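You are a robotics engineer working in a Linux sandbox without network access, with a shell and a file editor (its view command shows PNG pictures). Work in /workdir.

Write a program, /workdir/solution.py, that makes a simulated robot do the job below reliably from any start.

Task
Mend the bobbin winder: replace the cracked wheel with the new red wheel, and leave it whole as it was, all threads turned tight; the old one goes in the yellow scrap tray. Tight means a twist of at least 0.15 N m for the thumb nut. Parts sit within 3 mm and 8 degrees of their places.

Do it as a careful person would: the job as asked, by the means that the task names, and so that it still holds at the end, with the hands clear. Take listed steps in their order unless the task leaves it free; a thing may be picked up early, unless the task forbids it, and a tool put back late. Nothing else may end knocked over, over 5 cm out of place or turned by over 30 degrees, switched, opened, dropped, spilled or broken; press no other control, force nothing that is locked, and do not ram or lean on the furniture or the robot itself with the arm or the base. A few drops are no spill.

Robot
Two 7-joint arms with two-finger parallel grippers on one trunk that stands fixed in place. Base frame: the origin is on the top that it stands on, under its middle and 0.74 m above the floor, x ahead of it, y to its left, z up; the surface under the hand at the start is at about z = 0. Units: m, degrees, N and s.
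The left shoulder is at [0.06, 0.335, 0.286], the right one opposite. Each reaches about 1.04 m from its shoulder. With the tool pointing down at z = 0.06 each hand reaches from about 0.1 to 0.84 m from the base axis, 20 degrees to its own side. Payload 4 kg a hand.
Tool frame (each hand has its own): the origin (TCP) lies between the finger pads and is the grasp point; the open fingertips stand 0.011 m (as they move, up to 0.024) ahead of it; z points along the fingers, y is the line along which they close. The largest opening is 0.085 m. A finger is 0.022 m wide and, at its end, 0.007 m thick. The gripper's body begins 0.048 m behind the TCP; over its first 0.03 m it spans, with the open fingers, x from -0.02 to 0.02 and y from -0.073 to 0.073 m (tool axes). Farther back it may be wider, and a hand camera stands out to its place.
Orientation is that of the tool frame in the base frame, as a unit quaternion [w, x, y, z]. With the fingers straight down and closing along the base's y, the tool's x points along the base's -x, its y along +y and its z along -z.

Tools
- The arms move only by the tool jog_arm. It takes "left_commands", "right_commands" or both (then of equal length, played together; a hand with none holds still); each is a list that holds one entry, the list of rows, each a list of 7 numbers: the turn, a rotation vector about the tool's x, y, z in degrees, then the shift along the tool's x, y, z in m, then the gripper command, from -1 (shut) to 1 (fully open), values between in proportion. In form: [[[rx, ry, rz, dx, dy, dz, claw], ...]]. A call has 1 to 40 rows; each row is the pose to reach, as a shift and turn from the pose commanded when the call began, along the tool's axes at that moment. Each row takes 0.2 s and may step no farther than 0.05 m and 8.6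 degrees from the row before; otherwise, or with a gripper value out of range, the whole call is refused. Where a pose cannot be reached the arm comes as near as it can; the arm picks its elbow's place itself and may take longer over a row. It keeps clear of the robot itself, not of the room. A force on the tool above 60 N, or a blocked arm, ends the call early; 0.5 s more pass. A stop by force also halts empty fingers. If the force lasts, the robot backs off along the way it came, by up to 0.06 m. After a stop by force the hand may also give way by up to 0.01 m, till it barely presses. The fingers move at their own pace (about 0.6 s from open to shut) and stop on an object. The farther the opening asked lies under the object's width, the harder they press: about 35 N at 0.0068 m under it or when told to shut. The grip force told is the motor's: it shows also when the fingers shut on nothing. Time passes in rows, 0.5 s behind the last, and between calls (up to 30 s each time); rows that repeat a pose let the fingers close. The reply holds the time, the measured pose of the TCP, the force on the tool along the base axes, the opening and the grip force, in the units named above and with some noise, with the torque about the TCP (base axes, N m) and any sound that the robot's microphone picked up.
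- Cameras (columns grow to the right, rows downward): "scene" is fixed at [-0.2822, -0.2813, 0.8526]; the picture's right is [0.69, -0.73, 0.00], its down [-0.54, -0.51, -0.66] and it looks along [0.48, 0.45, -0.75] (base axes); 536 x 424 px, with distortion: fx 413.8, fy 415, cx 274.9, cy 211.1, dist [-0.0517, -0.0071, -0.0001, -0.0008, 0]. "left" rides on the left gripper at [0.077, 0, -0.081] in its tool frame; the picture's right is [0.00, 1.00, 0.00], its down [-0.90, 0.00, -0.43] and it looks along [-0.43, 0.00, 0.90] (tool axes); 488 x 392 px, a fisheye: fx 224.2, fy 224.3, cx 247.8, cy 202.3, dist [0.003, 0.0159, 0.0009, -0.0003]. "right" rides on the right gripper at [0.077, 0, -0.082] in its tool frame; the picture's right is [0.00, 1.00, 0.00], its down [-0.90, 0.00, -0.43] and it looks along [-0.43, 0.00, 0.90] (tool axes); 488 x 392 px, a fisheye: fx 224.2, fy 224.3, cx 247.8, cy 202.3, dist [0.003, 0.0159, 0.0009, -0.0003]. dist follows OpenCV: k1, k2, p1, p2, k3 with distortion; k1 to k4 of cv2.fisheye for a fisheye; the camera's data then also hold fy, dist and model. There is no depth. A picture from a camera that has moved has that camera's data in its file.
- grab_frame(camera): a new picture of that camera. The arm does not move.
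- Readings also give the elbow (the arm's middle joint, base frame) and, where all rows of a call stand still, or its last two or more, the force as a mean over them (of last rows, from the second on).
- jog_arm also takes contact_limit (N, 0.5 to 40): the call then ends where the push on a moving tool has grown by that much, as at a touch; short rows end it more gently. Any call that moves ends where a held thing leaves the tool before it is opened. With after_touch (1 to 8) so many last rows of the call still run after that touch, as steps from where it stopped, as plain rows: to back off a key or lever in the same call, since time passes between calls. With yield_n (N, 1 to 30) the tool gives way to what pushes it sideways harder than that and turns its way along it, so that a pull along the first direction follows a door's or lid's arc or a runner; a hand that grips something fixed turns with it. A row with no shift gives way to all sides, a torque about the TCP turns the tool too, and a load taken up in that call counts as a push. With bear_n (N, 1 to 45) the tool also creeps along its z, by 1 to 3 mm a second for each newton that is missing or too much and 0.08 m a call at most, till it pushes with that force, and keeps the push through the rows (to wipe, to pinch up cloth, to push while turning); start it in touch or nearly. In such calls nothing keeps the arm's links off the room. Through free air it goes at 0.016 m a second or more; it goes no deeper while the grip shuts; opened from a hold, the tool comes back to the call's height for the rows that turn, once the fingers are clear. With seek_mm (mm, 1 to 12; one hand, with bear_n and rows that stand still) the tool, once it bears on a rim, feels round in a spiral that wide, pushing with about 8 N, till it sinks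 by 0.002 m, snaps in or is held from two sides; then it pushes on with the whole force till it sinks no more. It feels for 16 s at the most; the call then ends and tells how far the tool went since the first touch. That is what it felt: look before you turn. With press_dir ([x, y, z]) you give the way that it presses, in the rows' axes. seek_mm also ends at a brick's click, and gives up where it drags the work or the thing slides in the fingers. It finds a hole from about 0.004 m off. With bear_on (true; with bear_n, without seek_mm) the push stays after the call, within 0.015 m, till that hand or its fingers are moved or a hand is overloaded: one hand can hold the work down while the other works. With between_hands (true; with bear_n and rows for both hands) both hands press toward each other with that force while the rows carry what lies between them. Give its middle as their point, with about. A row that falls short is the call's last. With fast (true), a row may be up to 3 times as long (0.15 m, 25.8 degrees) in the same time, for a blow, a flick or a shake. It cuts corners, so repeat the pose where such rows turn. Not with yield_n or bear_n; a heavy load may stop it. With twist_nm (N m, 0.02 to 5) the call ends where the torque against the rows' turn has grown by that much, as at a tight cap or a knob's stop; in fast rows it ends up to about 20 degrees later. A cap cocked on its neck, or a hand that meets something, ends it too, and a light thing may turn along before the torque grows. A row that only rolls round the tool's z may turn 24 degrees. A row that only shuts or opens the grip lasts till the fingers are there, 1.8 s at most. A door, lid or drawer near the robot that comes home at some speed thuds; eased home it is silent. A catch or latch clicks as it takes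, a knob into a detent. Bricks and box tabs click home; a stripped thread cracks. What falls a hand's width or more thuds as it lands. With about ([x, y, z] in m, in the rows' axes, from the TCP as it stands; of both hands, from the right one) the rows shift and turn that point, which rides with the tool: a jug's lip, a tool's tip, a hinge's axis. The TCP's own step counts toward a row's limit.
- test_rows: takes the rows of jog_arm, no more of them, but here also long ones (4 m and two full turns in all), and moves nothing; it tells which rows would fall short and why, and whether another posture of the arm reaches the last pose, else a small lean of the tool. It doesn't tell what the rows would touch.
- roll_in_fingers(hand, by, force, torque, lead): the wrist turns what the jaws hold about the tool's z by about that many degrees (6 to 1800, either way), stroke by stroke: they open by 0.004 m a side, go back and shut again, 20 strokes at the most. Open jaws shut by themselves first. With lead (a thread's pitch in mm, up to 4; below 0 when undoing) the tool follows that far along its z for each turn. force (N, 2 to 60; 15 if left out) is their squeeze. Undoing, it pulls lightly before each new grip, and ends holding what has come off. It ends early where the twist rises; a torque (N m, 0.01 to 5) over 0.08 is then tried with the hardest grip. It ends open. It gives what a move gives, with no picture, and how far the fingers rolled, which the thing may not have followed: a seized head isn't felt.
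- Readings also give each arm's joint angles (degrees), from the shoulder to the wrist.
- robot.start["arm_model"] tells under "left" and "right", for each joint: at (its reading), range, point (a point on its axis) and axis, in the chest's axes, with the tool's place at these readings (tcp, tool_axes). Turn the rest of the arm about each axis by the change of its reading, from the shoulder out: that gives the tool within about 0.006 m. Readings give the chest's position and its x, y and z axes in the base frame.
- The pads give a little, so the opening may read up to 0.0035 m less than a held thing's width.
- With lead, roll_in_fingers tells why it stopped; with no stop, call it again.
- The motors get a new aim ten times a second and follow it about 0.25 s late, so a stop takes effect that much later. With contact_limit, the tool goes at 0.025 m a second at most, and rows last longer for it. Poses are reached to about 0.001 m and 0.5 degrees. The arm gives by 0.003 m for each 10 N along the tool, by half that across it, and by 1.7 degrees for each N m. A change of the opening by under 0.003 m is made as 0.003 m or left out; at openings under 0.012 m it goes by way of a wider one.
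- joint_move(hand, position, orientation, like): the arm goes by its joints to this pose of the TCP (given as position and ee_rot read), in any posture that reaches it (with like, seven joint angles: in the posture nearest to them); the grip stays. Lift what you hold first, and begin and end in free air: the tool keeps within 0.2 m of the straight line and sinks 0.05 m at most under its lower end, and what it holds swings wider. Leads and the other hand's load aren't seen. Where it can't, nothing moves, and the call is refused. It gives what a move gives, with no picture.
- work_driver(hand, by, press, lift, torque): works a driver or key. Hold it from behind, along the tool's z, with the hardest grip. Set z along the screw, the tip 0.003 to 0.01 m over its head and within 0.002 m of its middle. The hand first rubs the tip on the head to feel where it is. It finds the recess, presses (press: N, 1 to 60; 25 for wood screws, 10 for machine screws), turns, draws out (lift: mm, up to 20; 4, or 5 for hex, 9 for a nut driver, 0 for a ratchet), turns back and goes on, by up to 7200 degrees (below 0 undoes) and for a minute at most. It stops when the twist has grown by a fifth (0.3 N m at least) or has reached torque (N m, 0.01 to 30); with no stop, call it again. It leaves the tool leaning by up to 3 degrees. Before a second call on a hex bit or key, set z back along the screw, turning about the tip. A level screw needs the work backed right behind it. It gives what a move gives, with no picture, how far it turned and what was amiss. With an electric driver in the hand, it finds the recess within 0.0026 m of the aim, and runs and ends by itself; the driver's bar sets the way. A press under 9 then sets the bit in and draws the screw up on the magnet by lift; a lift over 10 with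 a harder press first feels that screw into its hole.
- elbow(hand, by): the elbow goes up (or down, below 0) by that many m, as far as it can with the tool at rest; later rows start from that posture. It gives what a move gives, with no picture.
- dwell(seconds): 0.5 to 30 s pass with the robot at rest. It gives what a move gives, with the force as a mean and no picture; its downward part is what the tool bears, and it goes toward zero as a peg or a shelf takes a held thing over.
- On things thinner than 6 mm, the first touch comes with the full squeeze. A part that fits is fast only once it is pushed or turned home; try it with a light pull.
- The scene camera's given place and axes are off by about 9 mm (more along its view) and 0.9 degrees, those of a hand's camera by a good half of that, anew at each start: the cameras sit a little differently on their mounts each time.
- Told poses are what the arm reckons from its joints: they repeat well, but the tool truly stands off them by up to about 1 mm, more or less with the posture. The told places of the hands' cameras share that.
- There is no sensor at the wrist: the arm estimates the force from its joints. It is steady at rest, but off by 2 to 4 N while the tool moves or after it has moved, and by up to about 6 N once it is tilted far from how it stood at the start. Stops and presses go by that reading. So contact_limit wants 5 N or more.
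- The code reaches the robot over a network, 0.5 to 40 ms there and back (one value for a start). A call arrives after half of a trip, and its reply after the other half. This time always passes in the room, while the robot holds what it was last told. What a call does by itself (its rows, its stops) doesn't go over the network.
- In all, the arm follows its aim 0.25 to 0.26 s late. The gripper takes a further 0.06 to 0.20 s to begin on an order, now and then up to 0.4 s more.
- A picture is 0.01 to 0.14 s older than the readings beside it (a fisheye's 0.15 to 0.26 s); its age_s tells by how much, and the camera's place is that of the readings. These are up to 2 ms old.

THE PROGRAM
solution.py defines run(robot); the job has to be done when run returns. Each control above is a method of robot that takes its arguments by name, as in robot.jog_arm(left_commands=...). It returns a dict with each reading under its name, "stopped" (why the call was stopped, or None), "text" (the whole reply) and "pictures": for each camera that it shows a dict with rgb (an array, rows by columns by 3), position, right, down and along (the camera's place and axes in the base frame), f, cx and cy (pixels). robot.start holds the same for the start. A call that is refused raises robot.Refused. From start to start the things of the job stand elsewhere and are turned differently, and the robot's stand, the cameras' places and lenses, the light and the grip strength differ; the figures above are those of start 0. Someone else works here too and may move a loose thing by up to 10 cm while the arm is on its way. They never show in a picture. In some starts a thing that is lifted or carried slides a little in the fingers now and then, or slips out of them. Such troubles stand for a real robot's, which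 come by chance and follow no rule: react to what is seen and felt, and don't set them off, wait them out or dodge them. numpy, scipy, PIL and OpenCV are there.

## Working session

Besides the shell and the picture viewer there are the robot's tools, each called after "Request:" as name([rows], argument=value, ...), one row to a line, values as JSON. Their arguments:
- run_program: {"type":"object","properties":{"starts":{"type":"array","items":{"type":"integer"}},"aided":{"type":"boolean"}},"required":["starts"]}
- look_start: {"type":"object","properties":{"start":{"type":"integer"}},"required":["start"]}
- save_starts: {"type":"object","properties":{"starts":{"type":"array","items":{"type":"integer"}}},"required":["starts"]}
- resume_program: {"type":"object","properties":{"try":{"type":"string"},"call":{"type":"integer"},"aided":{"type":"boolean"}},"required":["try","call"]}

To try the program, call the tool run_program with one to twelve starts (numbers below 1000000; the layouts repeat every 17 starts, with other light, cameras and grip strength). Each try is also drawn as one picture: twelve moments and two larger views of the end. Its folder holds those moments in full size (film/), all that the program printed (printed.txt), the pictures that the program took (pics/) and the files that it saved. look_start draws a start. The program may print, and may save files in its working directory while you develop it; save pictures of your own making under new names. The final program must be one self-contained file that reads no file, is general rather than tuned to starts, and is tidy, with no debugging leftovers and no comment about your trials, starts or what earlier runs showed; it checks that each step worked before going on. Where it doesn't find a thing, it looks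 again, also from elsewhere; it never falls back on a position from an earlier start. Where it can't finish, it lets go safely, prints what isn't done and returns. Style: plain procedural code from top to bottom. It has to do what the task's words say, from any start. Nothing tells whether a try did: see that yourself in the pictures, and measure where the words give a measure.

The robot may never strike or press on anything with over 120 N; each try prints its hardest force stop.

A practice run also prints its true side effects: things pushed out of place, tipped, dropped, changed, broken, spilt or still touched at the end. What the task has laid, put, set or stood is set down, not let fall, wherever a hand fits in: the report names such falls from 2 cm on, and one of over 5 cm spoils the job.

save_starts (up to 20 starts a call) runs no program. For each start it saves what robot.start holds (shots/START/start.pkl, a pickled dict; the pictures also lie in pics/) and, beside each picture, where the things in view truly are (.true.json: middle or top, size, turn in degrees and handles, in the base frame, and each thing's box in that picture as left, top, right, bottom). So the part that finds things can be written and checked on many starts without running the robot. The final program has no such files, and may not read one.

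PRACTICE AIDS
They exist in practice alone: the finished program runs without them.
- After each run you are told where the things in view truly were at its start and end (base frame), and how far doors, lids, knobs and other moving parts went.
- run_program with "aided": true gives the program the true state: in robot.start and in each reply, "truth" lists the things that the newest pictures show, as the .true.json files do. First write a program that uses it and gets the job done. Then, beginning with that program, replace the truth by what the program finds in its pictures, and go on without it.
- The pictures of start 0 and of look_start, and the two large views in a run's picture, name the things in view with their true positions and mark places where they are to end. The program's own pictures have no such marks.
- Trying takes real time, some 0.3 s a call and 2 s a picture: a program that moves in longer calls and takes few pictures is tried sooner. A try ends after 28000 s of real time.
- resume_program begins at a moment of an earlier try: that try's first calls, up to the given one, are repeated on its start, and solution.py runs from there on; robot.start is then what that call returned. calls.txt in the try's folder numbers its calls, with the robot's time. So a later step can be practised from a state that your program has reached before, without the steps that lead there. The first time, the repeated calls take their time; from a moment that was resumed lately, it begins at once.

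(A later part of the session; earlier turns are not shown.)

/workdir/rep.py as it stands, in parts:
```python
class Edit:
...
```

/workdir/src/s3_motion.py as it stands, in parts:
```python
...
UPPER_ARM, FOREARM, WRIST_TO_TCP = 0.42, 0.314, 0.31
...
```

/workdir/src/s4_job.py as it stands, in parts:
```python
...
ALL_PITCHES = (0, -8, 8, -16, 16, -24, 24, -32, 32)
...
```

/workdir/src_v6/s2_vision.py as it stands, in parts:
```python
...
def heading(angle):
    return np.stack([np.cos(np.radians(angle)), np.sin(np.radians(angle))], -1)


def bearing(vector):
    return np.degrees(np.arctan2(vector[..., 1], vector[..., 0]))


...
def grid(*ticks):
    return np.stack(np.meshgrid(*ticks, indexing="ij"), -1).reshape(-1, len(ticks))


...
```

```bash
cd /workdir && sed -n 1,420p src/s4_job.py
```

```text
# ---------------------------------------------------------------- getting to know the table

OUTLOOKS = [(0.27, 0.15), (0.38, 0.03), (0.2, 0.08)]
ALL_YAWS = np.arange(0, 360, 15)


def look(arm):
    return make_view(arm.robot.grab_frame(camera=arm.name)["pictures"][arm.name], arm.mount)


def look_round(job, arm, outlook):
    """Three pictures from high over the table, across from the arm's shoulder."""
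    side = -np.sign(arm.shoulder[1])
    spot = np.array([outlook[0], side * outlook[1]])
    views = []
    for turn in (80, 0, -80):
        travel(job, arm, np.array([*spot, HIGH, bearing(spot - arm.shoulder[:2]) + side * turn, 0]))
        views.append(look(arm))
    return views


def look_at(job, arm, place, way):
    """A picture of a place from close by and a little to one side, as far as the arm gets there."""
    ticks = np.arange(-0.28, 0.29, 0.04)
    poses = grid(place[0] + ticks, place[1] + ticks, [0.13, 0.16, 0.19], ALL_YAWS[::2], [-25, 0, 25])
    axes = tool_axes(poses)
    cameras = poses[:, :3] + axes @ CAMERA_AT
    x, y, z = np.einsum("ij,ijk->ki", [*place[:2], 0] - cameras, axes)
    misplaced = np.linalg.norm(cameras - [*(place[:2] + 0.08 * heading(way)), 0.23], axis=1)
    costs = 30 * misplaced + 10 * np.arctan2(x, z) ** 2 + 3 * np.arctan2(y, z) ** 2
    approach(job, arm, poses, costs, WIDE_OPEN, 0, least=0.015)
    return look(arm)


def survey(job):
    """Find the winder and the leaflet that stands near it."""
    for outlook in OUTLOOKS:
        views = look_round(job, job.worker, outlook)
        winder, score = locate(views, WINDER, (0.3, 0, 0, 0), (0.3, 0.6, 0, 180), 0.018)
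        if score > 1.33:
            leaflet, score = locate(views, LEAFLET, winder, (0.4, 0.4, 0, 90), 0.03)
            job.places["winder"] = winder
            if score > 0.6:
                job.places["leaflet"] = leaflet
            return views
    raise Stuck("the winder was not found")


def seat_of(winder, name):
    along, z = PARTS[name].seat
    return np.array([*placed(winder, [[along, 0, z]])[0], winder[3]])


def fit_mount(views, winder):
    """The hand camera's error and the winder's place that best explain where its parts show."""
    fit = np.array([0, 0, 0, 0, 0, 0, winder[0], winder[1], np.radians(winder[3])])
    winder_of = lambda fit: np.array([fit[6], fit[7], 0, np.degrees(fit[8])])

    def misfit(fit):
        misses = []
        for view, name, ray in sightings:
            position, axes = remounted(*view.told, fit[:6])
            seat, ray = seat_of(winder_of(fit), name), axes @ ray
            drop = seat[2] + 0.012 - position[2]
            misses.append((position + ray * drop / ray[2])[:2] - seat[:2])
        return np.concatenate([*misses, fit[:6] * [0.02, 0.02, 0.01, 0.01, 0.01, 0.01]])

    for reach in (0.004, 0.004, 0.002):
        sightings = []
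        for view in views:
            view.position, view.axes = remounted(*view.told, fit[:6])
            seen = winder_of(fit)
            if not fit[:6].any():
                seen = locate([view], WINDER, seen, (0.03, 0.03, 0.03, 5), 0.006)[0]
            for name in ("bobbin", "crank", *NUTS):
                place, score = locate([view], PARTS[name].shape, seat_of(seen, name), (reach, reach, 0, 0), 0.002)
                if score > PARTS[name].seen:
                    sightings.append((view, name, (place[:3] + [0, 0, 0.012] - view.position) @ view.axes))
        result = least_squares(misfit, fit, loss="cauchy", f_scale=0.0005)
        fit = result.x
    if np.sum(np.hypot(*result.fun[:-6].reshape(-1, 2).T) < 0.0008) < 8:
        raise Setback("the winder's parts were not seen well enough")
    return fit[:6], winder_of(fit)


def calibrate(job):
    """Look at the winder from close by, with the wrist turned every way."""
    arm, winder = job.worker, job.places["winder"]
    lengthwise = winder[3] + 180 * (abs(wrist_turn(arm, np.array([*winder, 0]))) > 90)
    side = np.sign(wrist_turn(arm, measured(arm))) or 1
    views = []
    for along, turn in ((-0.05, 90 * side), (0.05, 90 * side), (0, 0), (0.02, -90 * side)):
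        changes = np.arange(-60, 61, 15)
        poses = np.array([[*placed(winder, [[along, 0, 0.125]])[0], lengthwise + turn + change, 0]
                          for change in changes])
        if approach(job, arm, poses, abs(changes) / 15, WIDE_OPEN, 0, least=0.005) is not None:
            views.append(look(arm))
    if len(views) < 3:
        raise Setback("the hand could not get over the winder")
    either_way = [locate(views, WINDER, winder + [0, 0, 0, flip], (0.024, 0.024, 0.018, 5), 0.008) for flip in (0, 180)]
    arm.mount, job.places["winder"] = fit_mount(views, best_of(either_way)[0])
    arm.calibrated = True


def map_bare_table(views):
    """For each cell of the table's plane, how far it is to the nearest that is not bare wood."""
    cells = grid(range(MAP_SIZE[0]), range(MAP_SIZE[1])) * MAP_CELL + MAP_CORNER
    cells = np.pad(cells, ((0, 0), (0, 1))).reshape(*MAP_SIZE, 3)
    wood = [cv2.medianBlur(sample(view, view.colours[WOOD], cells), 3) > 0.5 for view in views]
    return MAP_CELL * cv2.distanceTransform(np.uint8(np.any(wood, axis=0)), cv2.DIST_L2, 5)


# ---------------------------------------------------------------- keeping track of loose things

def search_table(job, views, name, around, reach, tipped=None):
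    """The best sighting of a thing on the table near a place, and by how much it counts as seen."""
    thing, blocks = THINGS[name], obstacles(job, [name] if name in PARTS else THINGS)
    shape = tipped or thing.on_table
    place, score = locate(views, shape, (*around[:2], 0, 0), (reach, reach, 0, 180 if tipped else thing.turns),
                          thing.width / 5, lambda places: beside(places, blocks).min(axis=1) > 0.3 * thing.width)
    return place, score - shape.seen


def search_heaps(job, views, name, around, reach):
    """Likewise for a part that lies on or against another thing, without taking that for it."""
    thing = PARTS[name]
    discs = [] if thing.length else [other for other in job.places if other in PARTS and other not in (name, "cover")]
    blocks = obstacles(job, [name, "leaflet", *(set(discs) - job.seated)])
    blocks = blocks[(blocks[:, 6] < 0.1) & (beside(around, blocks) < 1.5 * reach + thing.shape.radius)]
    blocks = np.vstack([blocks, [9, 9, 0, 0, 0, 0, 0]])
    others = np.reshape([job.places[other][:2] for other in discs], (-1, 2))

    def supported(places):
        points = placed(places, np.vstack([0.5 * thing.rim, thing.rim]))
        lowest = surface_under(points[:, :len(thing.rim)], blocks).min(axis=1)
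        highest = surface_under(points, blocks, 0.011).max(axis=1)
        return ((highest > 0) & (places[:, 2] > lowest - 0.004) & (places[:, 2] < highest + 0.004)
                & (cdist(places[:, :2], others).min(axis=1, initial=1) > 0.016))

    place, score = locate(views, thing.on_heap, (*around[:2], 0.03, 0), (reach, reach, 0.03, thing.turns),
                          thing.width / 5, supported)
    place[2] = max(0, place[2])
    return place, score - thing.on_heap.seen


def search_all(job, views, name, around):
    """The best sighting of a thing however it lies: its place, its margin and its tilt."""
    sightings = [(*search_table(job, views, name, around, 0.15), 0)]
    sightings += [(*search_table(job, views, name, around, 0.15, shape), shape.tilt) for shape in THINGS[name].tipped]
    place, margin, tilt = best_of(sightings)
    if name in PARTS:
        heap = search_heaps(job, views, name, *((place, 0.015) if margin > 0.08 else (around, 0.13)))
        place, margin, tilt = best_of([*sightings, (*heap, 0)])
    upside_down = name in NUTS and not tilt and margin > 0.15 and rate_all(views, COLLAR, place[None], 0)[0] > 0.21
    return place, margin, 180 if upside_down else tilt


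def search_far(job, views, name):
    """Where on the whole table a thing seems to be; one that has rolled shows as a lump on what was bare."""
    last, blocks = job.places[name], obstacles(job, [name])
    place, margin = search_table(job, views, name, last, 0.45)
    if margin < 0.1 and THINGS[name].tipped:
        new = lambda places: np.minimum(bare_room(job, places), beside(places, blocks).min(axis=1)) > 0.01
        lump, score = locate(views, THINGS[name].lump, (*last[:2], 0, 0), (0.45, 0.45, 0, 0), 0.005, new)
        place, margin = best_of([(place, margin), (lump, score - 0.9)])
    return place if margin > -0.05 else last


def hunt(job, name):
    """Look for a thing from all round its last place, then from high over the whole table. The
    more setbacks there have been, the better a sighting has to be to end the search."""
    if not job.active.load:
        use(job, job.worker)
    arm, views, best = job.active, [], (job.places[name], -1.0, 0)
    for outlook in (None, None, *OUTLOOKS):
        views = look_round(job, arm, outlook) if outlook else views
        around = search_far(job, views, name) if views else job.places[name]
        views = [look_at(job, arm, around, way) for way in job.chance.uniform(0, 120) + np.array([0, 120, 240])]
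        best = best_of([best, search_all(job, views, name, around)])
        if best[1] > min(0.2, 0.08 + 0.03 * job.setbacks):
            break
    if best[1] < -0.15:
        raise Stuck(f"the {name} was not found")
    job.places[name], _, job.tilts[name] = best


def find(job, arm, name):
    """Look for a thing from over its last place, to make sure that it is still there."""
    last = job.places[name]
    place, margin = search_table(job, [look(arm)], name, last, 0.03)
    turned = wrap(2 * (place[3] - last[3])) / 2 if name == "cover" else 0
    if margin <= 0 or abs(turned) > 8 or apart(place, last) > (0.01 if arm.calibrated and name in PARTS else 0.018):
        raise astray(job, name, "is not where it was")
    if arm.calibrated:
        job.places[name] = np.array([*place[:3], last[3] + turned]) if THINGS[name].length else place


def sight(view, name, place, reach):
    """The best sighting of a part very near a place and at its height, and its margin."""
    thing = PARTS[name]
    turn = thing.turns and np.degrees(reach / thing.shape.radius)
    place, score = locate([view], thing.shape, place, (reach, reach, 0, turn), 0.002)
    return place, score - thing.seen


def flat_on_jaws(thing, turn):
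    """The nearest turn at which a part's flats lie against the fingers."""
    return thing.grip + thing.facets * round((turn - thing.grip) / thing.facets)


def crank_turn(seen, opening):
    """The crank's rim is six-sided, so the opening tells its skew, and a picture only which way."""
    flat, widened = flat_on_jaws(PARTS["crank"], seen), opening / CRANK_IN_JAWS
    skew = 30 - np.degrees(np.arccos(min(1, widened * np.cos(np.radians(30)))))
    return flat + np.sign(seen - flat) * max(0, skew)


def check_hold(arm):
    """Measure in a picture where the load sits between the fingers."""
    view, load, thing = look(arm), arm.load, PARTS[arm.load.name]
    upright = arm.rotation.as_matrix() * [1, -1, -1]
    view.position, view.axes = (view.position - arm.position) @ upright, upright.T @ view.axes
    guess = np.array([*(load.offset * [1, -1, -1]), load.turn])
    turn = 2 if thing.length else thing.turns and 15
    place, score = locate([view], thing.shape, guess, (0.009, 0.0005, 0, turn), 0.001)
    lower, lower_score = locate([view], thing.shape, guess - [0, 0, 0.003, 0], (0.009, 0.0005, 0.003, turn), 0.0015)
    if lower_score > score + 0.06:
        place, score = lower, lower_score
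    if score > 0.6 * thing.seen:
        load.offset = place[:3] * [1, -1, -1]
        load.turn = crank_turn(place[3], arm.width) if load.name == "crank" else place[3]


# ---------------------------------------------------------------- picking up and setting down

ALL_PITCHES = (0, -8, 8, -16, 16, -24, 24, -32, 32)
PITCH_RANGE = (-32, 50)
TIP_GAP = 0.0025
PIN_GAP, CARRY_LIFT, SEAT_LIFT, LOOK_LIFT = 0.013, 0.03, 0.05, 0.064


def grip_poses(place, width, yaws, pitches, shifts=(0,)):
    """Poses with the fingertips just over the underside of a part, shifted off its middle."""
    poses = grid([place[0]], [place[1]], [place[2] + TIP_GAP], yaws, pitches, shifts)
    poses, shifts, lean = poses[:, :5], poses[:, 5], np.sin(np.radians(poses[:, 4]))
    poses[:, :2] += (shifts + 0.008 * lean)[:, None] * heading(poses[:, 3])
    poses[:, 2] += 0.009 * abs(lean)
    poses[:, :3] -= tips_ahead(width) * tool_axes(poses)[..., 2]
    return poses


def carrying(load, places, yaws, pitches):
    """Poses that bring a load to each of the places."""
    poses = np.array([[*place[:3], yaw, pitch] for place in places for yaw in yaws for pitch in pitches])
    poses[:, :3] -= tool_axes(poses) @ load.offset
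    return poses


def righting_pitch(poses, place, tilt):
    """The pitch to which a hand has to swing so that a tipped part falls flat out of its fingers."""
    return poses[..., 4] + (tilt - 30) * (1 if tilt == 180 else np.cos(np.radians(poses[..., 3] - place[3])))


def approach_grip(job, arm, name, pitches, opening):
    """Go over the best grip on a part. Gives its pose, or None. Where no proper grip fits a small
    part that has gone astray, any grip will do to get it into the open."""
    thing, place, tilt = PARTS[name], job.places[name], job.tilts.get(name, 0)
    shares, facets = np.array([0, -0.2, 0.2, -0.4, 0.4]), thing.facets
    if name in job.seated:
        pitches, shares = [0], shares[:1]
    if 0 < tilt < 180 or (name in job.seated and name not in NUTS):
        facets = 180
    turns = ALL_YAWS if name in job.lost and not thing.length else ALL_YAWS[ALL_YAWS % facets == 0]
    turn, _, share = grid(turns, ALL_PITCHES if tilt else pitches, shares).T
    yaws = place[3] - (0 if tilt else job.turns[name]) + turns
    poses = grip_poses(place, thing.width, yaws, ALL_PITCHES if tilt else pitches, shares * thing.shape.radius)
    costs = 2 * abs(share) + 6 * (turn % facets > 0)
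    if tilt:
        wanted = righting_pitch(poses, place, tilt)
        swing = np.clip(wanted, *PITCH_RANGE)
        costs += (swing / 30) ** 2 + abs(wanted - swing) / 6
    elif thing.turns and name not in job.seated:
        costs += abs(wrap(turn)) / 30
    return approach(job, arm, poses, costs, opening, SEAT_LIFT if name in job.seated else LOOK_LIFT, [name], -0.002)


def held_square(arm, name):
    return abs(arm.width - PARTS[name].width) < 0.004


def feel_down(job, arm, pose):
    for _ in range(2):
        if arm.position[2] > pose[2] + 0.003:
            feel(job, arm, at_height(pose, min(arm.position[2], pose[2] + 0.003)), pose, 8)


def close_on(job, arm, name, pose, opening):
    """Feel down round a part and grip it. Fingers that land on a neighbour try a step to each side."""
    move(job, arm, [raised(pose, 0.025)])
    feel_down(job, arm, pose)
    for step in (0.005, -0.005, 0):
        if name in job.lost and arm.position[2] > pose[2] + 0.003:
            over, aside = raised(measured(arm), 0.004), pose + [*(step * heading(pose[3])), 0, 0, 0]
            feel(job, arm, over, at_height(aside, over[2]), 8, 0.003)
            feel_down(job, arm, aside)
    if pose[2] + 0.003 < arm.position[2] < pose[2] + 0.006:
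        move(job, arm, [raised(measured(arm), 0.001)])
    if arm.position[2] < pose[2] + 0.007:
        grip(job, arm, 0)
    if arm.opening or not (arm.width > EMPTY if name in job.lost else held_square(arm, name)):
        grip(job, arm, opening)
        if name in job.threaded:
            raise Setback(f"the fingers did not close on the {name}")
        raise astray(job, name, "was not between the fingers")


def pick(job, arm, name, pitches):
    """Take a part up, unscrewing it if need be. Tells False if this hand cannot get at it."""
    use(job, arm)
    thing, planned = PARTS[name], job.places[name]
    opening = thing.width + (0.012 if name in job.threaded else 0.016 if arm.calibrated else 0.02)
    pose = approach_grip(job, arm, name, pitches, opening)
    if pose is None:
        return False
    if name not in job.seated | job.lost:
        find(job, arm, name)
    place = job.places[name]
    pose[:2] += place[:2] - planned[:2]
    pose[3] += place[3] - planned[3] if thing.length else 0
    close_on(job, arm, name, pose, opening)
    if name in job.threaded:
        unscrew(job, arm, name, pose)
    else:
        hold(job, arm, name, place, pose[4])
        pull_free(job, arm, place, opening)
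    lift = CARRY_LIFT + arm.load.droop
    if name in job.seated:
        job.seated.remove(name)
        job.turns[name], lift = arm.load.turn, thing.engages + PIN_GAP
    move(job, arm, [at_height(pose_of(*arm.aim), pose[2] + lift)], step=0.012)
    return True


def hold(job, arm, name, place, pitch):
    """Note that the hand now has the part that was at the place, centred by the jaws. A part that
    lay tipped, or on or against another, sits askew: it has to be set down and taken afresh."""
    thing, tilt = PARTS[name], job.tilts.pop(name, 0)
    del job.places[name]
    turn = flat_on_jaws(thing, wrap(place[3] - measured(arm)[3]))
    heaped = place[2] > 0.002 or beside(placed(place, thing.rim), obstacles(job)).min() < 0.002
    askew = name in job.lost and (heaped or tilt > 0 or not held_square(arm, name))
    point, droop = place[:3], 0.005 + askew * (0.005 + thing.length / 10)
    if tilt:
        point, droop = point + [0, 0, thing.width / 2 * np.sin(np.radians(tilt))], thing.width / 2 + 0.01
        pitch = np.clip(righting_pitch(measured(arm), place, tilt), *PITCH_RANGE)
    offset = arm.rotation.inv().apply(point - arm.position) * [1, 0, 1]
    arm.load = SimpleNamespace(name=name, offset=offset, turn=turn, pitch=pitch, askew=askew, droop=droop)
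    job.lost.discard(name)


def pull_free(job, arm, place, opening):
    """Ease a part off its pin, if it may be on one."""
    name, here = arm.load.name, measured(arm)
    if name in job.seated or arm.load.askew:
        if feel(job, arm, here, raised(here, PARTS[name].engages + 0.003), 16, 0.003):
            feel(job, arm, here, here, 8)
            let_go(job, arm, opening, place)
            raise Setback(f"the {name} did not come off") if name in job.seated else astray(job, name, "is caught")


def let_go(job, arm, opening, place):
    job.places[arm.load.name], arm.load = place, None
    grip(job, arm, opening)


def take(job, name, ways):
    """Pick a part up in the first of the ways (arm, pitches) that can. Tells whether one could."""
    if name in job.lost:
        hunt(job, name)
    return any(pick(job, arm, name, pitches) for arm, pitches in ways)


def set_down(job, arm, pose, floor, play):
    """Lower the load at the pose until it rests on something, and let go of it."""
    name, leeway = arm.load.name, arm.load.droop + 0.004
    for _ in range(3):
        touched = feel(job, arm, at_height(pose, min(arm.position[2], pose[2] + leeway)), raised(pose, -0.008), 6)
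        if arm.position[2] < pose[2] + leeway:
            break
    place = load_place(arm)
    if not touched or arm.position[2] > pose[2] + leeway:
        job.taken += blocks_of(name, place)
        raise Setback(f"there was no footing for the {name}")
    place[2] = floor
    let_go(job, arm, PARTS[name].width + play, place)
    move(job, arm, [raised(pose, SEAT_LIFT)], step=0.015)


def lean_needed(job, arm, places, pitches):
    """The least of the pitches with which a hand can grip at each place, with reach to spare."""
    outward, pitches = bearing(places[:, :2] - arm.shoulder[:2]), np.array(pitches)[:, None]
    poses = np.zeros((2, len(pitches), len(places), 5))
    poses[..., :2] = places[:, :2] + np.array([-0.01, 0.01])[:, None, None, None] * heading(outward)
    poses[..., 2], poses[..., 3], poses[..., 4] = 0.026, outward, pitches
    reached = (in_reach(job, arm, poses) & in_reach(job, arm, raised(poses, LOOK_LIFT))).all(axis=0)
    return np.where(reached, abs(pitches), np.inf).min(axis=0)


def parking_poses(job, arm, load, taker):
    """Poses that set a load on bare table in the taker's reach, and their costs. The working hand
    wants it near its seat, and the helping hand near the tray."""
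    thing, winder = PARTS[load.name], job.places["winder"]
    ticks = np.arange(-0.36, 0.361, 0.015)
    places = grid(winder[0] + ticks, winder[1] + ticks, [0], winder[3] + ALL_YAWS)
    leans = lean_needed(job, taker, places, [0] if taker is job.worker else ALL_PITCHES[:7])
    usable = np.isfinite(leans) & (bare_room(job, places) > thing.width / 2 + 0.015)
    places, leans, rims = places[usable], leans[usable], placed(places[usable], thing.rim)
    kept = [row for name, rows in job.reserved.items() if name != load.name for row in rows]
    blocks = np.vstack([obstacles(job), *job.taken, *kept])
    room = np.minimum(bare_room(job, rims), beside(rims, blocks).min(axis=-1)).min(axis=-1)
```

```bash
cd /workdir && sed -n 421,802p src/s4_job.py; cat src/harness.py; cat stress.sh
```

```text
    poses = np.column_stack([places - [0, 0, 0, load.turn], np.full(len(places), load.pitch)])
    poses[:, :3] -= tool_axes(poses) @ load.offset
    near = job.seats[load.name] if taker is job.worker else job.places["tray"]
    turns = abs(wrist_turn(arm, poses) - wrist_turn(arm, measured(arm)))
    costs = (8 * np.hypot(*(places[:, :2] - near[:2]).T) - 60 * np.minimum(room, 0.032) + leans / 30
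             + 20 * np.maximum(0, 0.03 - places[:, 0]) + turns / 300)
    return poses[room > 0.015], costs[room > 0.015]


def reserve(job, name, taker):
    """Keep the best spot for a part free of the parts that come off before it."""
    load = SimpleNamespace(name=name, offset=np.array([0, 0, 0.025]), turn=0, pitch=0)
    poses, costs = parking_poses(job, job.worker, load, taker)
    for pose in ranked(job, job.worker, poses, costs, PARTS[name].width + 0.016, LOOK_LIFT, least=0.008)[:1]:
        job.reserved[name] = blocks_of(name, np.array([*pose[:2], 0, pose[3]]))


def park(job, arm, taker):
    load = arm.load
    poses, costs = parking_poses(job, arm, load, taker)
    pose = approach(job, arm, poses, costs, PARTS[load.name].width + 0.016, CARRY_LIFT + load.droop, least=0.008)
    if pose is None:
        raise Setback(f"there is no room to set the {load.name} down")
    set_down(job, arm, pose, 0, 0.014)
    job.reserved.pop(load.name, None)
    if load.askew:
        job.lost.add(load.name)


def fetch(job, name):
    """Get a part level into the working hand, by way of a handier spot if it lies awkwardly."""
    for _ in range(7):
        arm = job.active
        if arm.load and arm is job.worker and not arm.load.pitch and not arm.load.askew:
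            return
        if arm.load:
            park(job, arm, job.worker)
        elif not take(job, name, [(job.worker, [0]), (job.worker, ALL_PITCHES), (job.helper, ALL_PITCHES)]):
            break
    raise Setback(f"the {name} could not be brought within reach")


# ---------------------------------------------------------------- the thumb nuts

STROKE = 150
THREAD_TURN = 360 * THREAD_LENGTH / THREAD_PITCH


def stroke_middle(job, arm, pose):
    """The yaw about which the hand can swing a whole stroke at a nut."""
    balls, blocks = hand_balls(arm, 0.038), obstacles(job)
    outward = pose[3] - wrist_turn(arm, pose)
    sweeps = [grid(*pose[:3, None], outward + offset + np.linspace(-0.5, 0.5, 11) * (STROKE + 10), [0])
              for offset in (0, -20, 20, -40, 40, -60, 60)]
    sweeps.sort(key=lambda sweep: -min(0.025, clearance(sweep, balls[balls[:, 3] > 0.02], blocks).min()))
    for sweep in sweeps:
        if robot_agrees(arm, [sweep[0], sweep[-1]]):
            return sweep[5, 3]
    raise Setback("there is no room to turn a thumb nut")


def nut_pose(job, name, yaw, unscrewed):
    """The grip on a nut that is so many degrees up its thread."""
    lift = THREAD_PITCH * np.clip(unscrewed, 0, THREAD_TURN) / 360
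    return raised(grip_poses(job.seats[name], PARTS[name].width, [yaw], [0])[0], lift)


def regrip(job, arm, pose):
    """Open round a nut and swing to the pose."""
    here = pose_of(*arm.aim)
    centred = np.array([*pose[:3], here[3], 0])
    poses = np.vstack([path(arm, [here, centred], 0.003), path(arm, [centred, pose], turn=16)])
    if follow(job, arm, poses, 0.036):
        raise Setback("the hand was blocked at a thumb nut")


def stroke(job, arm, name, middle, way, unscrewed, **options):
    """Turn a nut by one stroke, up (way 1) or down (-1). Tells how far, and if it was stopped."""
    start = nut_pose(job, name, middle - way * STROKE / 2, unscrewed)
    end = nut_pose(job, name, middle + way * STROKE / 2, unscrewed + way * STROKE)
    regrip(job, arm, start)
    stopped = follow(job, arm, np.vstack([start, path(arm, [start, end], turn=16)]), 0, free=False, **options)
    if not held_square(arm, name):
        raise astray(job, name, "is not on its stud")
    return abs(wrap(measured(arm)[3] - start[3])), stopped


def lifts_off(job, arm):
    """Pull lightly at the nut in the fingers."""
    here = measured(arm)
    feel(job, arm, here, raised(here, 0.011), 7)
    return arm.position[2] > here[2] + 0.005


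def unscrew(job, arm, name, pose):
    """Undo a nut until it comes off its stud."""
    middle = stroke_middle(job, arm, pose)
    limit = job.threaded[name] + 2 * THREAD_TURN
    while job.threaded[name] < limit:
        job.threaded[name] += stroke(job, arm, name, middle, 1, job.threaded[name])[0]
        if job.threaded[name] > THREAD_TURN + STROKE / 2:
            resting = arm.position[2]
            if lifts_off(job, arm):
                hold(job, arm, name, job.seats[name] + [0, 0, THREAD_LENGTH + arm.position[2] - resting, 0], 0)
                del job.threaded[name]
                return
    raise Stuck(f"the {name} does not come off")


def start_thread(job, arm, name):
    """Stand the nut in the hand on its stud and turn it until the thread holds it."""
    on_tip = job.seats[name] + [0, 0, THREAD_LENGTH, 0]
    pose = approach(job, arm, carrying(arm.load, [on_tip], ALL_YAWS, [0]), 0, PARTS[name].width, 0.003 + PIN_GAP)
    if pose is None:
        raise Setback(f"the {name}'s stud is out of reach")
    middle = stroke_middle(job, arm, pose)
    yaws = middle + np.linspace(0.5, -0.5, 20) * STROKE
    for attempt in range(3):
        move(job, arm, [raised(carrying(arm.load, [on_tip], yaws[:1], [0])[0], 0.003 + PIN_GAP)])
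        check_hold(arm)
        pose = carrying(arm.load, [on_tip], yaws[:1], [0])[0]
        move(job, arm, [raised(pose, 0.011)], step=0.015)
        feel(job, arm, raised(pose, 0.006), raised(pose, -0.005), 5, 0.001)
        if attempt or arm.position[2] > pose[2] + 0.0012:
            seek(job, arm, 5)
        follow(job, arm, carrying(arm.load, [load_place(arm)], yaws[1:], [0]), free=False, bear_n=4)
        if not lifts_off(job, arm):
            let_go(job, arm, 0.036, job.seats[name])
            job.threaded[name] = THREAD_TURN - STROKE
            job.seated.add(name)
            return
    park(job, arm, arm)
    raise Setback(f"the {name} did not take the thread")


def twist_reaches(job, arm, name, middle, torque):
    regrip(job, arm, nut_pose(job, name, middle + STROKE / 4, 0))
    reply = arm.robot.roll_in_fingers(hand=arm.name, by=60, force=25, torque=torque, lead=1000 * THREAD_PITCH)
    take_reading(arm, reply, 1)
    arm.opening = arm.width
    return "torque asked" in (reply["stopped"] or "")


def tighten(job, arm, name, middle):
    """If a nut has come down on the cover, draw it up hard. Tells whether it then is tight."""
    if not twist_reaches(job, arm, name, middle, 0.18):
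        return False
    twist_reaches(job, arm, name, middle, 0.32)
    return twist_reaches(job, arm, name, middle, 0.19)


def screw_down(job, arm, name):
    """Run a nut down its thread and tighten it."""
    if np.linalg.norm(arm.position - nut_pose(job, name, 0, job.threaded[name])[:3]) > 0.012:
        pose = approach_grip(job, arm, name, [0], 0.038)
        if pose is None:
            raise Setback(f"the {name} is out of reach")
        feel(job, arm, raised(pose, 0.008), raised(pose, 0.006), 8)
    middle = stroke_middle(job, arm, measured(arm))
    while job.threaded[name] > -THREAD_TURN / 2:
        turned, stopped = stroke(job, arm, name, middle, -1, job.threaded[name], twist_nm=0.2)
        job.threaded[name] -= turned
        nearly_down = job.threaded[name] < (2 * STROKE if stopped else -2 * STROKE)
        if nearly_down and tighten(job, arm, name, middle):
            job.threaded[name] = 0
            move(job, arm, [raised(measured(arm), SEAT_LIFT)], step=0.015)
            return
    raise Stuck(f"the {name} does not get tight")


# ---------------------------------------------------------------- the steps of the job

def seek(job, arm, force):
    """Let the part in the hand feel round for its pin."""
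    jog(arm, still_rows(arm, 2), 1, bear_n=force, seek_mm=3)
    check_load(job, arm)


def push_home(job, arm, pose, engages):
    """Lower a part onto its pin. Tells how far it stays over its seat."""
    move(job, arm, [raised(pose, engages + 0.006)], step=0.015)
    here = pose
    for attempt in range(3):
        start = at_height(here, min(arm.position[2], pose[2] + engages + 0.003))
        feel(job, arm, start, at_height(here, pose[2] - 0.004), 6, 0.002)
        if arm.position[2] > pose[2] + 0.002 and attempt < 2:
            before = arm.position[2]
            seek(job, arm, 7)
            if attempt and arm.position[2] > before - 0.001:
                break
        if arm.position[2] < pose[2] + 0.002:
            break
        here = measured(arm)
    return arm.position[2] - pose[2]


def put_on(job, arm, name):
    """Slide the part in the hand onto its pin and make sure that it sits."""
    thing, seat, lift = PARTS[name], job.seats[name], PARTS[name].engages + PIN_GAP
    if thing.turns:
        changes = np.array([0] if thing.length else [0, -60, 60, -120, 120, 180])
        yaws, costs = seat[3] - arm.load.turn + changes, abs(changes) / 10
    else:
        yaws, costs = seat[3] + np.array([0, 180]), 0
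    pose = approach(job, arm, carrying(arm.load, [seat], yaws, [0]), costs, thing.width, lift, least=-0.005)
    if pose is None:
        park(job, arm, arm)
        raise Setback(f"the seat of the {name} is out of reach")
    facing = pose[3] + arm.load.turn
    for twist in (0, 20, -20) if name == "crank" else (0, 0, 0):
        check_hold(arm)
        yaw = facing - arm.load.turn if thing.turns else pose[3]
        pose = carrying(arm.load, [seat], [yaw + twist], [0])[0]
        short = push_home(job, arm, pose, thing.engages)
        if short < min(0.006, thing.engages - 0.005):
            break
        feel(job, arm, measured(arm), at_height(measured(arm), pose[2] + thing.engages + 0.004), 16, 0.003)
        move(job, arm, [raised(pose, lift)], step=0.015)
    else:
        park(job, arm, arm)
        raise Setback(f"the {name} did not go onto its pin")
    if twist:
        back_and_centred = yaw + twist * np.array([*np.linspace(0.8, -0.4, 7), -0.2, 0])
        follow(job, arm, carrying(arm.load, [load_place(arm)], back_and_centred, [0]), free=False)
    let_go(job, arm, thing.width + 0.014, np.array([*seat[:3], facing]))
    move(job, arm, [raised(pose, SEAT_LIFT)], step=0.015)
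    place, margin = sight(look(arm), name, job.places[name], 0.006)
    off = apart(place, seat)
    if (margin > 0.1 and off > 0.0035) if short < 0.002 else (margin < 0 or off > 0.0015):
        raise astray(job, name, "does not sit right")
    job.seated.add(name)


def in_tray(job, name):
    return beside(job.places[name], blocks_of("tray", job.places["tray"])[:1])[0] < -0.01


def put_in_tray(job, arm):
    """Set the wheel in the hand down in the tray. Tells False if this hand cannot reach it."""
    load, planned = arm.load, job.places["tray"]
    places = placed(planned, grid([0, -0.012, 0.012, -0.022, 0.022], [0, -0.012, 0.012], [TRAY_FLOOR]))
    poses = carrying(load, places, ALL_YAWS, load.pitch + np.array([0, -7, 7, -14, 14, -21, 21]))
    poses[:, 2] += 0.017 * abs(np.sin(np.radians(poses[:, 4] - load.pitch)))
    room = clearance(poses, hand_balls(arm, 0.044), blocks_of("tray", planned)[1:])
    poses, room = poses[room > 0.004], room[room > 0.004]
    costs = abs(poses[:, 4] - load.pitch) / 10 - 200 * np.minimum(room, 0.014)
    pose = approach(job, arm, poses, costs, 0.044, 0.045, ["tray"], 0.008)
    if pose is None:
        return False
    find(job, arm, "tray")
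    pose[:2] += job.places["tray"][:2] - planned[:2]
    set_down(job, arm, pose, TRAY_FLOOR, 0.009)
    find(job, arm, "tray")
    if not in_tray(job, load.name):
        raise astray(job, load.name, "is not in the tray")
    return True


def take_off(job, name):
    fetch(job, name)
    park(job, job.worker, job.worker)


def scrap(job, name):
    """Bring a part to the tray; where one hand cannot, it sets the part down for the other."""
    for _ in range(6):
        arms = [job.worker, job.helper] if job.active is job.worker else [job.helper, job.worker]
        if "tray" in job.lost:
            hunt(job, "tray")
            job.lost.discard("tray")
        if not job.active.load and not take(job, name, [(arm, ALL_PITCHES) for arm in arms]):
            if in_tray(job, name):
                return
            break
        if job.active.load.askew:
            park(job, job.active, job.active)
            continue
        if put_in_tray(job, job.active):
            return
        taker = job.helper if job.active is job.worker else job.worker
        park(job, job.active, taker)
        job.taken += blocks_of(name, job.places[name])
        use(job, taker)
    raise Setback(f"neither hand can bring the {name} to the tray")


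def put_back(job, name):
    if name not in job.threaded:
        fetch(job, name)
        (start_thread if name in NUTS else put_on)(job, job.worker, name)
    if name in NUTS:
        screw_down(job, job.worker, name)


def get_ready(job):
    """Clear the idle hand away, learn where everything is, and keep room for what needs it."""
    for arm, yaw in ((job.helper, job.helper.home[3]), (job.worker, measured(job.worker)[3])):
        rise(job, arm, arm.home[2])
        move(job, arm, [np.array([*arm.home[:3], yaw, 0])])
    surveyor, views = job.worker, survey(job)
    spans = [apart(seat_of(job.places["winder"], name), surveyor.shoulder) for name in NUTS]
    if min(spans) < 0.25 or max(spans) > 0.71:
        job.worker, job.helper = job.helper, job.worker
        use(job, job.worker)
    calibrate(job)
    winder = job.places["winder"]
    job.seats = {name: seat_of(winder, name) for name in PARTS}
    job.seated = set(PARTS) - {"red wheel"}
    job.places.update({name: job.seats[name] for name in job.seated})
    for view in views:
        view.position, view.axes = remounted(*view.told, surveyor.mount)
    if "leaflet" in job.places:
        job.places["leaflet"] = locate(views, LEAFLET, job.places["leaflet"], (0.03, 0.03, 0, 4), 0.008)[0]
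        job.taken = [block(job.places["leaflet"], 0, 0.3, 0.215, 0.2, 0, 0)]
    job.bare = map_bare_table(views)
    for name in ("tray", "red wheel"):
        job.places[name], margin = search_table(job, views, name, winder, 0.45)
        if margin <= 0:
            hunt(job, name)
    if np.isinf(lean_needed(job, job.worker, job.places["tray"][None], [0, 16, -16])[0]):
        reserve(job, "cracked wheel", job.helper)
    reserve(job, "cover", job.worker)


STEPS = [
    ("find the winder, the red wheel and the tray", get_ready, ()),
    *[(f"take off the {name}", take_off, (name,)) for name in ("bobbin", "crank", *NUTS, "cover")],
    ("put the cracked wheel in the tray", scrap, ("cracked wheel",)),
    *[(f"fit the {name}", put_back, (name,)) for name in ("red wheel", "cover", *NUTS, "crank", "bobbin")]]


def free_hand(job, arm):
    """After a setback, open fingers that have shut on nothing and lift the arm off the work."""
    if not arm.load and not arm.opening:
        grip(job, arm, min(WIDE_OPEN, arm.width + 0.012))
    raise_elbow(job, arm)
    rise(job, arm, 0.12)


def persist(job, step, arguments):
    """Do a step, and after a setback take it up again from how things then are."""
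    for job.setbacks in range(10):
        try:
            if job.setbacks:
                free_hand(job, job.active)
            return step(job, *arguments)
        except (Setback, job.active.robot.Refused) as setback:
            print(f"Setback: {setback}.")
            trouble = setback
    raise Stuck(str(trouble))


def clear_hands(job):
    """Set down whatever is still held and take the hand away from the work."""
    arm = job.active
    for action in (lambda: free_hand(job, arm),
                   lambda: arm.load and park(job, arm, job.worker),
                   lambda: go_home(job, arm)):
        try:
            action()
        except (Setback, arm.robot.Refused) as trouble:
            print(f"While clearing the hands: {trouble}")


def run(robot):
    worker, helper = sorted((make_arm(robot, name) for name in SHOULDERS), key=lambda arm: abs(arm.position[1]))
    outward, ahead = np.sign(helper.shoulder[1]), bearing(worker.position - worker.shoulder)
    helper.home = np.array([0.315, 0.585 * outward, 0.4, 45 * outward, 0])
    worker.home = np.array([*(worker.shoulder[:2] + 0.5 * heading(ahead)), HIGH, ahead, 0])
    job = SimpleNamespace(
        worker=worker, helper=helper, active=worker, places={}, seats={}, seated=set(), lost=set(), tilts={},
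        turns={name: thing.grip for name, thing in PARTS.items()}, threaded={name: 0 for name in NUTS},
        taken=[], reserved={}, bare=None, setbacks=0, chance=np.random.default_rng(0))
    for index, (_, step, arguments) in enumerate(STEPS):
        try:
            persist(job, step, arguments)
        except Stuck as trouble:
            clear_hands(job)
            print(f"Stopped because {trouble}. Not done: " + "; ".join(what for what, _, _ in STEPS[index:]) + ".")
            return
    clear_hands(job)
    print("The winder is mended and the cracked wheel is in the tray.")


# ================= practice harness: drops parts on purpose to exercise the recovery (not part of the final program)
def _truth_of(job, name):
    arm = job.active
    arm.robot.grab_frame(camera=arm.name)
    return _true(name, job.places.get(name, np.zeros(4)))
def _drop(job, name, mode, rng):
    arm = job.worker
    fetch(job, name)
    thing, load = PARTS[name], arm.load
    if mode == 'route':
        seat = job.seats[name] if name != 'red wheel' or 'cover' not in job.seated else job.seats['bobbin']
        seat = seat + [0, 0, THREAD_LENGTH * (name in NUTS), 0]; lift = PIN_GAP + (0.003 if name in NUTS else thing.engages)
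        yaws = seat[3] - load.turn + np.array([0] if thing.turns else ALL_YAWS if name in NUTS else [0, 180])
        poses = ranked(job, arm, carrying(load, [seat], yaws, [0]), 0, thing.width, lift, least=-0.005)
        if not len(poses): raise Setback('harness: no pose')
        corners = find_route(job, arm, raised(poses[0], lift), arm.width, 300)
        if corners is None or not robot_agrees(arm, corners): raise Setback('harness: no route')
        poses = path(arm, [pose_of(*arm.aim), *corners], 0.022)
        near = [i for i in range(len(poses)) if beside(poses[i], blocks_of('winder', job.places['winder'])[:1])[0] < 0.015]
        i = max(0, rng.choice(near) - 1)
        follow(job, arm, poses[:max(0, i - 10)]); raise_elbow(job, arm)
        poses = poses[max(0, i - 10):i + 3]; rows = rows_for(arm, poses, 0)
        arm.opening = thing.width + 0.02
        for r in rows[-3:]: r[6] = 2 * arm.opening / WIDE_OPEN - 1
        jog(arm, rows, 0.4)
    else:
        load.pitch = rng.uniform(40, 50); load.droop = 0.025
        poses, costs = parking_poses(job, arm, load, arm)
        if approach(job, arm, poses, costs + rng.random(len(costs)), thing.width + 0.016, rng.uniform(0.03, 0.07), least=0.008) is None: raise Setback('harness: no spot')
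        arm.opening = thing.width + 0.02
        jog(arm, still_rows(arm, 3), 0.4)
    place = load_place(arm); place[2] = min(place[2], surface_under(place, obstacles(job)))
    job.places[name], arm.load = place, None
    job.lost.add(name); _log('DROPPED', name, mode, _f(load_place_last[0]) if 0 else _f(place), 'from z', round(arm.position[2], 3))
def _cycles(job):
    rng = np.random.default_rng(int(abs(job.places['winder'][0]) * 1e7)); out = []
    names = [n for n in _HARNESS['names']]
    for cycle in range(_HARNESS['cycles']):
        if not names: break
        name, mode = names[rng.integers(len(names))], _HARNESS['modes'][rng.integers(len(_HARNESS['modes']))]
        if name in ('cover', 'cracked wheel') and mode == 'tilt': mode = 'route'
        try:
            persist(job, _drop, (name, mode, rng))
            t0 = _T.t
            persist(job, take_off, (name,))
            tr = _truth_of(job, name)
            _log('RESULT', name, mode, 'setbacks', job.setbacks, 'took %.0f' % (_T.t - t0), tr)
            out.append('.' if ' tilt 0 ' in tr else 'f' if 'tilt 180' in tr else '?')
        except Stuck as e:
            _log('RESULT', name, mode, 'STUCK', e); out.append('X'); names = [n for n in names if n != name]
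            if job.active.load: break
            free_hand(job, job.active)
    print(''.join(out))
_HARNESS = dict(steps=4, cycles=9, names=['bobbin', 'crank', 'first nut', 'first nut', 'red wheel'], modes=['route'])
STEPS = STEPS[:_HARNESS['steps']] + [('harness', _cycles, ())]
#!/bin/bash
# stress.sh from to
cd /workdir
python3 fake.py $(for s in $(seq $1 $2); do for i in 0 1 2 4 5 6 7 11; do echo $i:$s; done; done) > v/sa.txt 2>&1 &
python3 fake.py $(for s in $(seq $1 $2); do for i in 3 8 9 10 12 13 14 15 16; do echo $i:$s; done; done) > v/sb.txt 2>&1; wait
cat v/sa.txt v/sb.txt | grep -c ' OK '; cat v/sa.txt v/sb.txt | grep ' FAIL \|Stopped\|Error' | cut -c1-150
```

```bash
cd /workdir && cat > /tmp/e1.py <<'EOF'
from rep import Edit
e=Edit('s4_job.py')
e('''    if name in job.seated:
        pitches, shares = [0], shares[:1]
    if 0 < tilt''','''    if name in job.seated:
        pitches, shares = [0], shares[:1]
    elif tilt:
        pitches = ALL_PITCHES
    if 0 < tilt''')
e('grid(turns, ALL_PITCHES if tilt else pitches, shares).T','grid(turns, pitches, shares).T')
e('yaws, ALL_PITCHES if tilt else pitches, shares * thing','yaws, pitches, shares * thing')
e=Edit('s3_motion.py')
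e('''    forearm, sideways = (wrist - elbow) / FOREARM, heading(bearing(wrist) + 90)
    bent_down = np.sum(np.cross(forearm, tool)[..., :2] * sideways, -1) - 0.4 * abs(np.sum(tool[..., :2] * sideways, -1))
''','''    forearm, sideways = (wrist - elbow) / FOREARM, heading(bearing(wrist) + 90)
    to_the_side = lambda vectors: np.sum(vectors[..., :2] * sideways, axis=-1)
    bent_down = to_the_side(np.cross(forearm, tool)) - 0.4 * abs(to_the_side(tool))
''')
EOF
cat rep.py; PYTHONPATH=. python3 /tmp/e1.py; ./build.sh; awk 'length>120{print FILENAME": "FNR": "length}' src/s*.py; time ./stress.sh 1 3
```

```text
class Edit:
    def __init__(s,p): s.p='/workdir/src/'+p; s.s=open(s.p).read()
    def __call__(s,a,b):
        assert s.s.count(a)==1,(s.s.count(a),a); s.s=s.s.replace(a,b); open(s.p,'w').write(s.s)
    def between(s,a,b,new):
        i=s.s.index(a); j=s.s.index(b,i); s.s=s.s[:i]+new+s.s[j:]; open(s.p,'w').write(s.s)
1589 solution.py
51
real	5m6.023s
user	9m6.667s
sys	0m27.981s
```

```bash
cd /workdir && sed -i "s/^_HARNESS = .*/_HARNESS = dict(steps=4, cycles=7, names=['bobbin', 'crank', 'first nut', 'first nut', 'red wheel'], modes=['route', 'route', 'tilt'])/" src/harness.py && ./build.sh harness && cat lg.sh && cat src/dbg.py | head -100
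```

```text
1646 solution.py
#!/bin/bash
# lg.sh run [from to] : summary, or all lines in a time span
if [ -z "$2" ]; then grep -av '^ *[0-9.]* *#\|  pic \|find_route' runs/$1/log.txt; else awk -v a=$2 -v b=$3 '$1>=a && $1<=b' runs/$1/log.txt; fi | sed -E 's/np\.float64\(([^)]*)\)/\1/g; s/(left|right) joints allow a turn about the tool.s z of: /J/; s/; the commanded pose[^J]*//; s/stopped in row/row/; s/the force on the tool changed by as much as was asked/touch/; s/\((left|right) hand\)//' | cut -c1-${W:-230}


# ================= development logging (not part of the final program)
import time as _time, pickle as _pickle, traceback as _tb
_LOG = open('log.txt', 'w'); _T = SimpleNamespace(t=0.0, t0=_time.time(), truth=[], calls=0, job=None, pic=0, recs=[])
def _log(*a): print('%6.1f' % _T.t, *a, file=_LOG, flush=True)
def _f(p, k=4): return None if p is None else [round(float(x), k if i < 3 else 1) for i, x in enumerate(p)]
_NAMES = {'bobbin': 'orange bobbin', 'crank': 'crank wheel', 'first nut': 'thumb nut', 'second nut': 'thumb nut', 'cover': 'winder cover', 'tray': 'yellow scrap tray'}
def _true(name, near):
    c = [t for t in _T.truth if t['name'] == _NAMES.get(name, name)]
    if not c: return ''
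    t = min(c, key=lambda t: apart(t['centre'], near))
    return 'TRUE %s z%s yaw %s tilt %s d=%s' % (t["centre"][:2], t["foot_top_z"], t["yaw"], t["tilt"], [round(1000 * float(near[i] - t["centre"][i]), 1) for i in (0, 1)])
class _Spy:
    def __init__(s, r): s.r = r; s.start = r.start; s.Refused = r.Refused
    def __getattr__(s, n):
        def call(**k):
            t0 = _time.time()
            try: r = getattr(s.r, n)(**k)
            except s.Refused as e:
                _log('REFUSED', n, e, {a: b for a, b in k.items()}); raise
            _T.calls += 1; _T.t = r.get('time_s', _T.t)
            if n == 'grab_frame':
                _T.truth = [t for t in r.get('truth', []) if 'centre' in t] + [dict(t, name=t['name'], old=1) for t in _T.truth if not any(u['name'] == t['name'] for u in r.get('truth', []))]; _T.pic = _T.calls; _log('  pic', _T.calls, k['camera'])
                _T.recs.append(dict(call=_T.calls, camera=k['camera'], truth=_T.truth, pic={a: b for a, b in r['pictures'][k['camera']].items() if a != 'rgb'}))
            elif n == 'test_rows':
                if 'every row' not in r['text']: _log('  test:', r['text'].replace('\n', ' ')[:170])
            else:
                h = k.get('hand') or ('left' if 'left_commands' in k else 'right')
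                w, x, y, z = r[h + '_ee_rot']; rows = k.get(h + '_commands', [[]])[0]
                extra = [l for l in r['text'].split('\n') if not l.startswith(('left_', 'right_', 'chest', 'time_s', 'stopped', 'mean force')) and 'elbow' not in l]
                _log('  #%d' % _T.calls, h[0], n[:3], len(rows), {a: b for a, b in k.items() if 'commands' not in a and a != 'hand'} or '', _f(pose_of(r[h + '_position'], Rotation.from_quat([x, y, z, w]))), 'w', r[h + '_gripper_width'], r[h + '_finger_force'], 'F', r[h + '_wrist_force'], 'el', _f(r[h + '_elbow'], 2), ('STOP ' + r['stopped'][:130]) if r['stopped'] else '', ' | '.join(extra)[:260])
            return r
        return call
def _wrap(name, say):
    f = globals()[name]
    def g(*a, **k):
        t0 = _time.process_time()
        try: r = f(*a, **k)
        except (Setback, Stuck) as e:
            if not getattr(e, 'said', 0): _log('!!', type(e).__name__, e, 'in', name); e.said = 1
            raise
        m = say(r, *a, **k)
        if m: _log(name, m, 'cpu %.1f' % (_time.process_time() - t0) if _time.process_time() - t0 > 1 else '')
        return r
    globals()[name] = g
def _note(kind, name, **k):
    if _T.recs:
        arms = [a for a in (_T.job.worker, _T.job.helper) if a.name == _T.recs[-1]['camera']]
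        _T.recs[-1].setdefault('uses', []).append(dict(kind=kind, name=name, mount=arms[0].mount, position=arms[0].position, quat=arms[0].rotation.as_quat(), places=dict(_T.job.places), **k))
_wrap('survey', lambda r, job: {n: _f(p) for n, p in job.places.items()})
_wrap('fit_mount', lambda r, *a: (np.round(r[0][:3] * 1000, 1), np.round(np.degrees(r[0][3:]), 2), _f(r[1]), round(r[1][3], 2)))
_wrap('search_table', lambda r, job, views, name, around, reach, tipped=None: _note('search_table', name, around=around, result=r, count=len(views), reach=reach) or (name, getattr(tipped, 'tilt', 0), _f(r[0]), round(r[1], 2), _true(name, r[0])))
_wrap('search_heaps', lambda r, job, views, name, around, reach: (name, _f(r[0]), round(r[1], 2), _true(name, r[0])[-40:]))
_wrap('search_all', lambda r, job, views, name, around: _note('search_all', name, around=around, result=r, count=len(views)) or (name, r[2], _f(r[0]), round(r[1], 2), _true(name, r[0])))
_wrap('sight', lambda r, view, name, place, reach: _note('sight', name, around=place, result=r) or (name, _f(r[0]), round(r[1], 2), 'moved', np.round((r[0][:2] - place[:2]) * 1000, 1), _true(name, r[0])))
_wrap('approach', lambda r, job, arm, *a, **k: arm.name + ' ' + str(_f(r)))
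_wrap('find_route', lambda r, job, arm, goal, *a: 'NONE to %s' % _f(goal) if r is None else len(r) > 1 and str([_f(c, 3) for c in r]))
_wrap('push_home', lambda r, job, arm, pose, e: 'short %.1f side %s' % (r * 1000, np.round((arm.position - pose[:3])[:2] * 1000, 1)))
_wrap('stroke_middle', lambda r, job, arm, pose: 'rel %.0f' % wrap(r - pose[3] + wrist_turn(arm, pose)))
_wrap('lifts_off', lambda r, job, arm: '%s %s' % (r, job.threaded))
_wrap('twist_reaches', lambda r, job, arm, name, *a: (arm.robot.grab_frame(camera=arm.name) if _AIDED else 0, '%s %s %s' % (r, job.threaded, _true(name, job.seats[name])))[1])
for _n in ('pick', 'put_on', 'park', 'set_down', 'put_in_tray', 'start_thread', 'screw_down', 'unscrew', 'travel', 'move', 'follow', 'hunt', 'find', 'close_on', 'calibrate'): _wrap(_n, lambda *a, **k: None)
_check_hold = check_hold
def check_hold(arm):
    b, t = arm.load.offset.copy(), arm.load.turn
    _check_hold(arm); _note('hold', arm.load.name, before=b, turn=t, after=arm.load.offset)
    _log('check_hold', arm.load.name, np.round(b * 1000, 1), round(t, 1), '->', np.round(arm.load.offset * 1000, 1), round(arm.load.turn, 1), _true(arm.load.name, load_place(arm)))
_hold = hold
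def hold(job, arm, name, place, pitch):
    _hold(job, arm, name, place, pitch)
    _log('hold', name, np.round(arm.load.offset * 1000, 1), 'pitch', pitch, '->', round(float(arm.load.pitch)), 'askew' * bool(arm.load.askew))
_persist = persist
def persist(job, step, arguments):
    _T.job = job
    _log('=====', step.__name__, arguments, 'real %.0f' % (_time.time() - _T.t0))
    try: _persist(job, step, arguments)
    finally:
        _pickle.dump(_T.recs, open('recs.pkl', 'wb'))
    if step is get_ready:
        _log({n: _f(p) for n, p in job.places.items() if n not in job.seated}, 'reserved', {n: _f(b[0][:3]) for n, b in job.reserved.items()})
        np.save('bare.npy', job.bare.astype(np.float16))
_run = run
def run(robot):
    global _AIDED
    _AIDED = 'truth' in robot.start
    try: _run(_Spy(robot))
    except Exception:
        _log(_tb.format_exc()); print(_tb.format_exc()[-600:])
    _log('end real %.0f' % (_time.time() - _T.t0))
```

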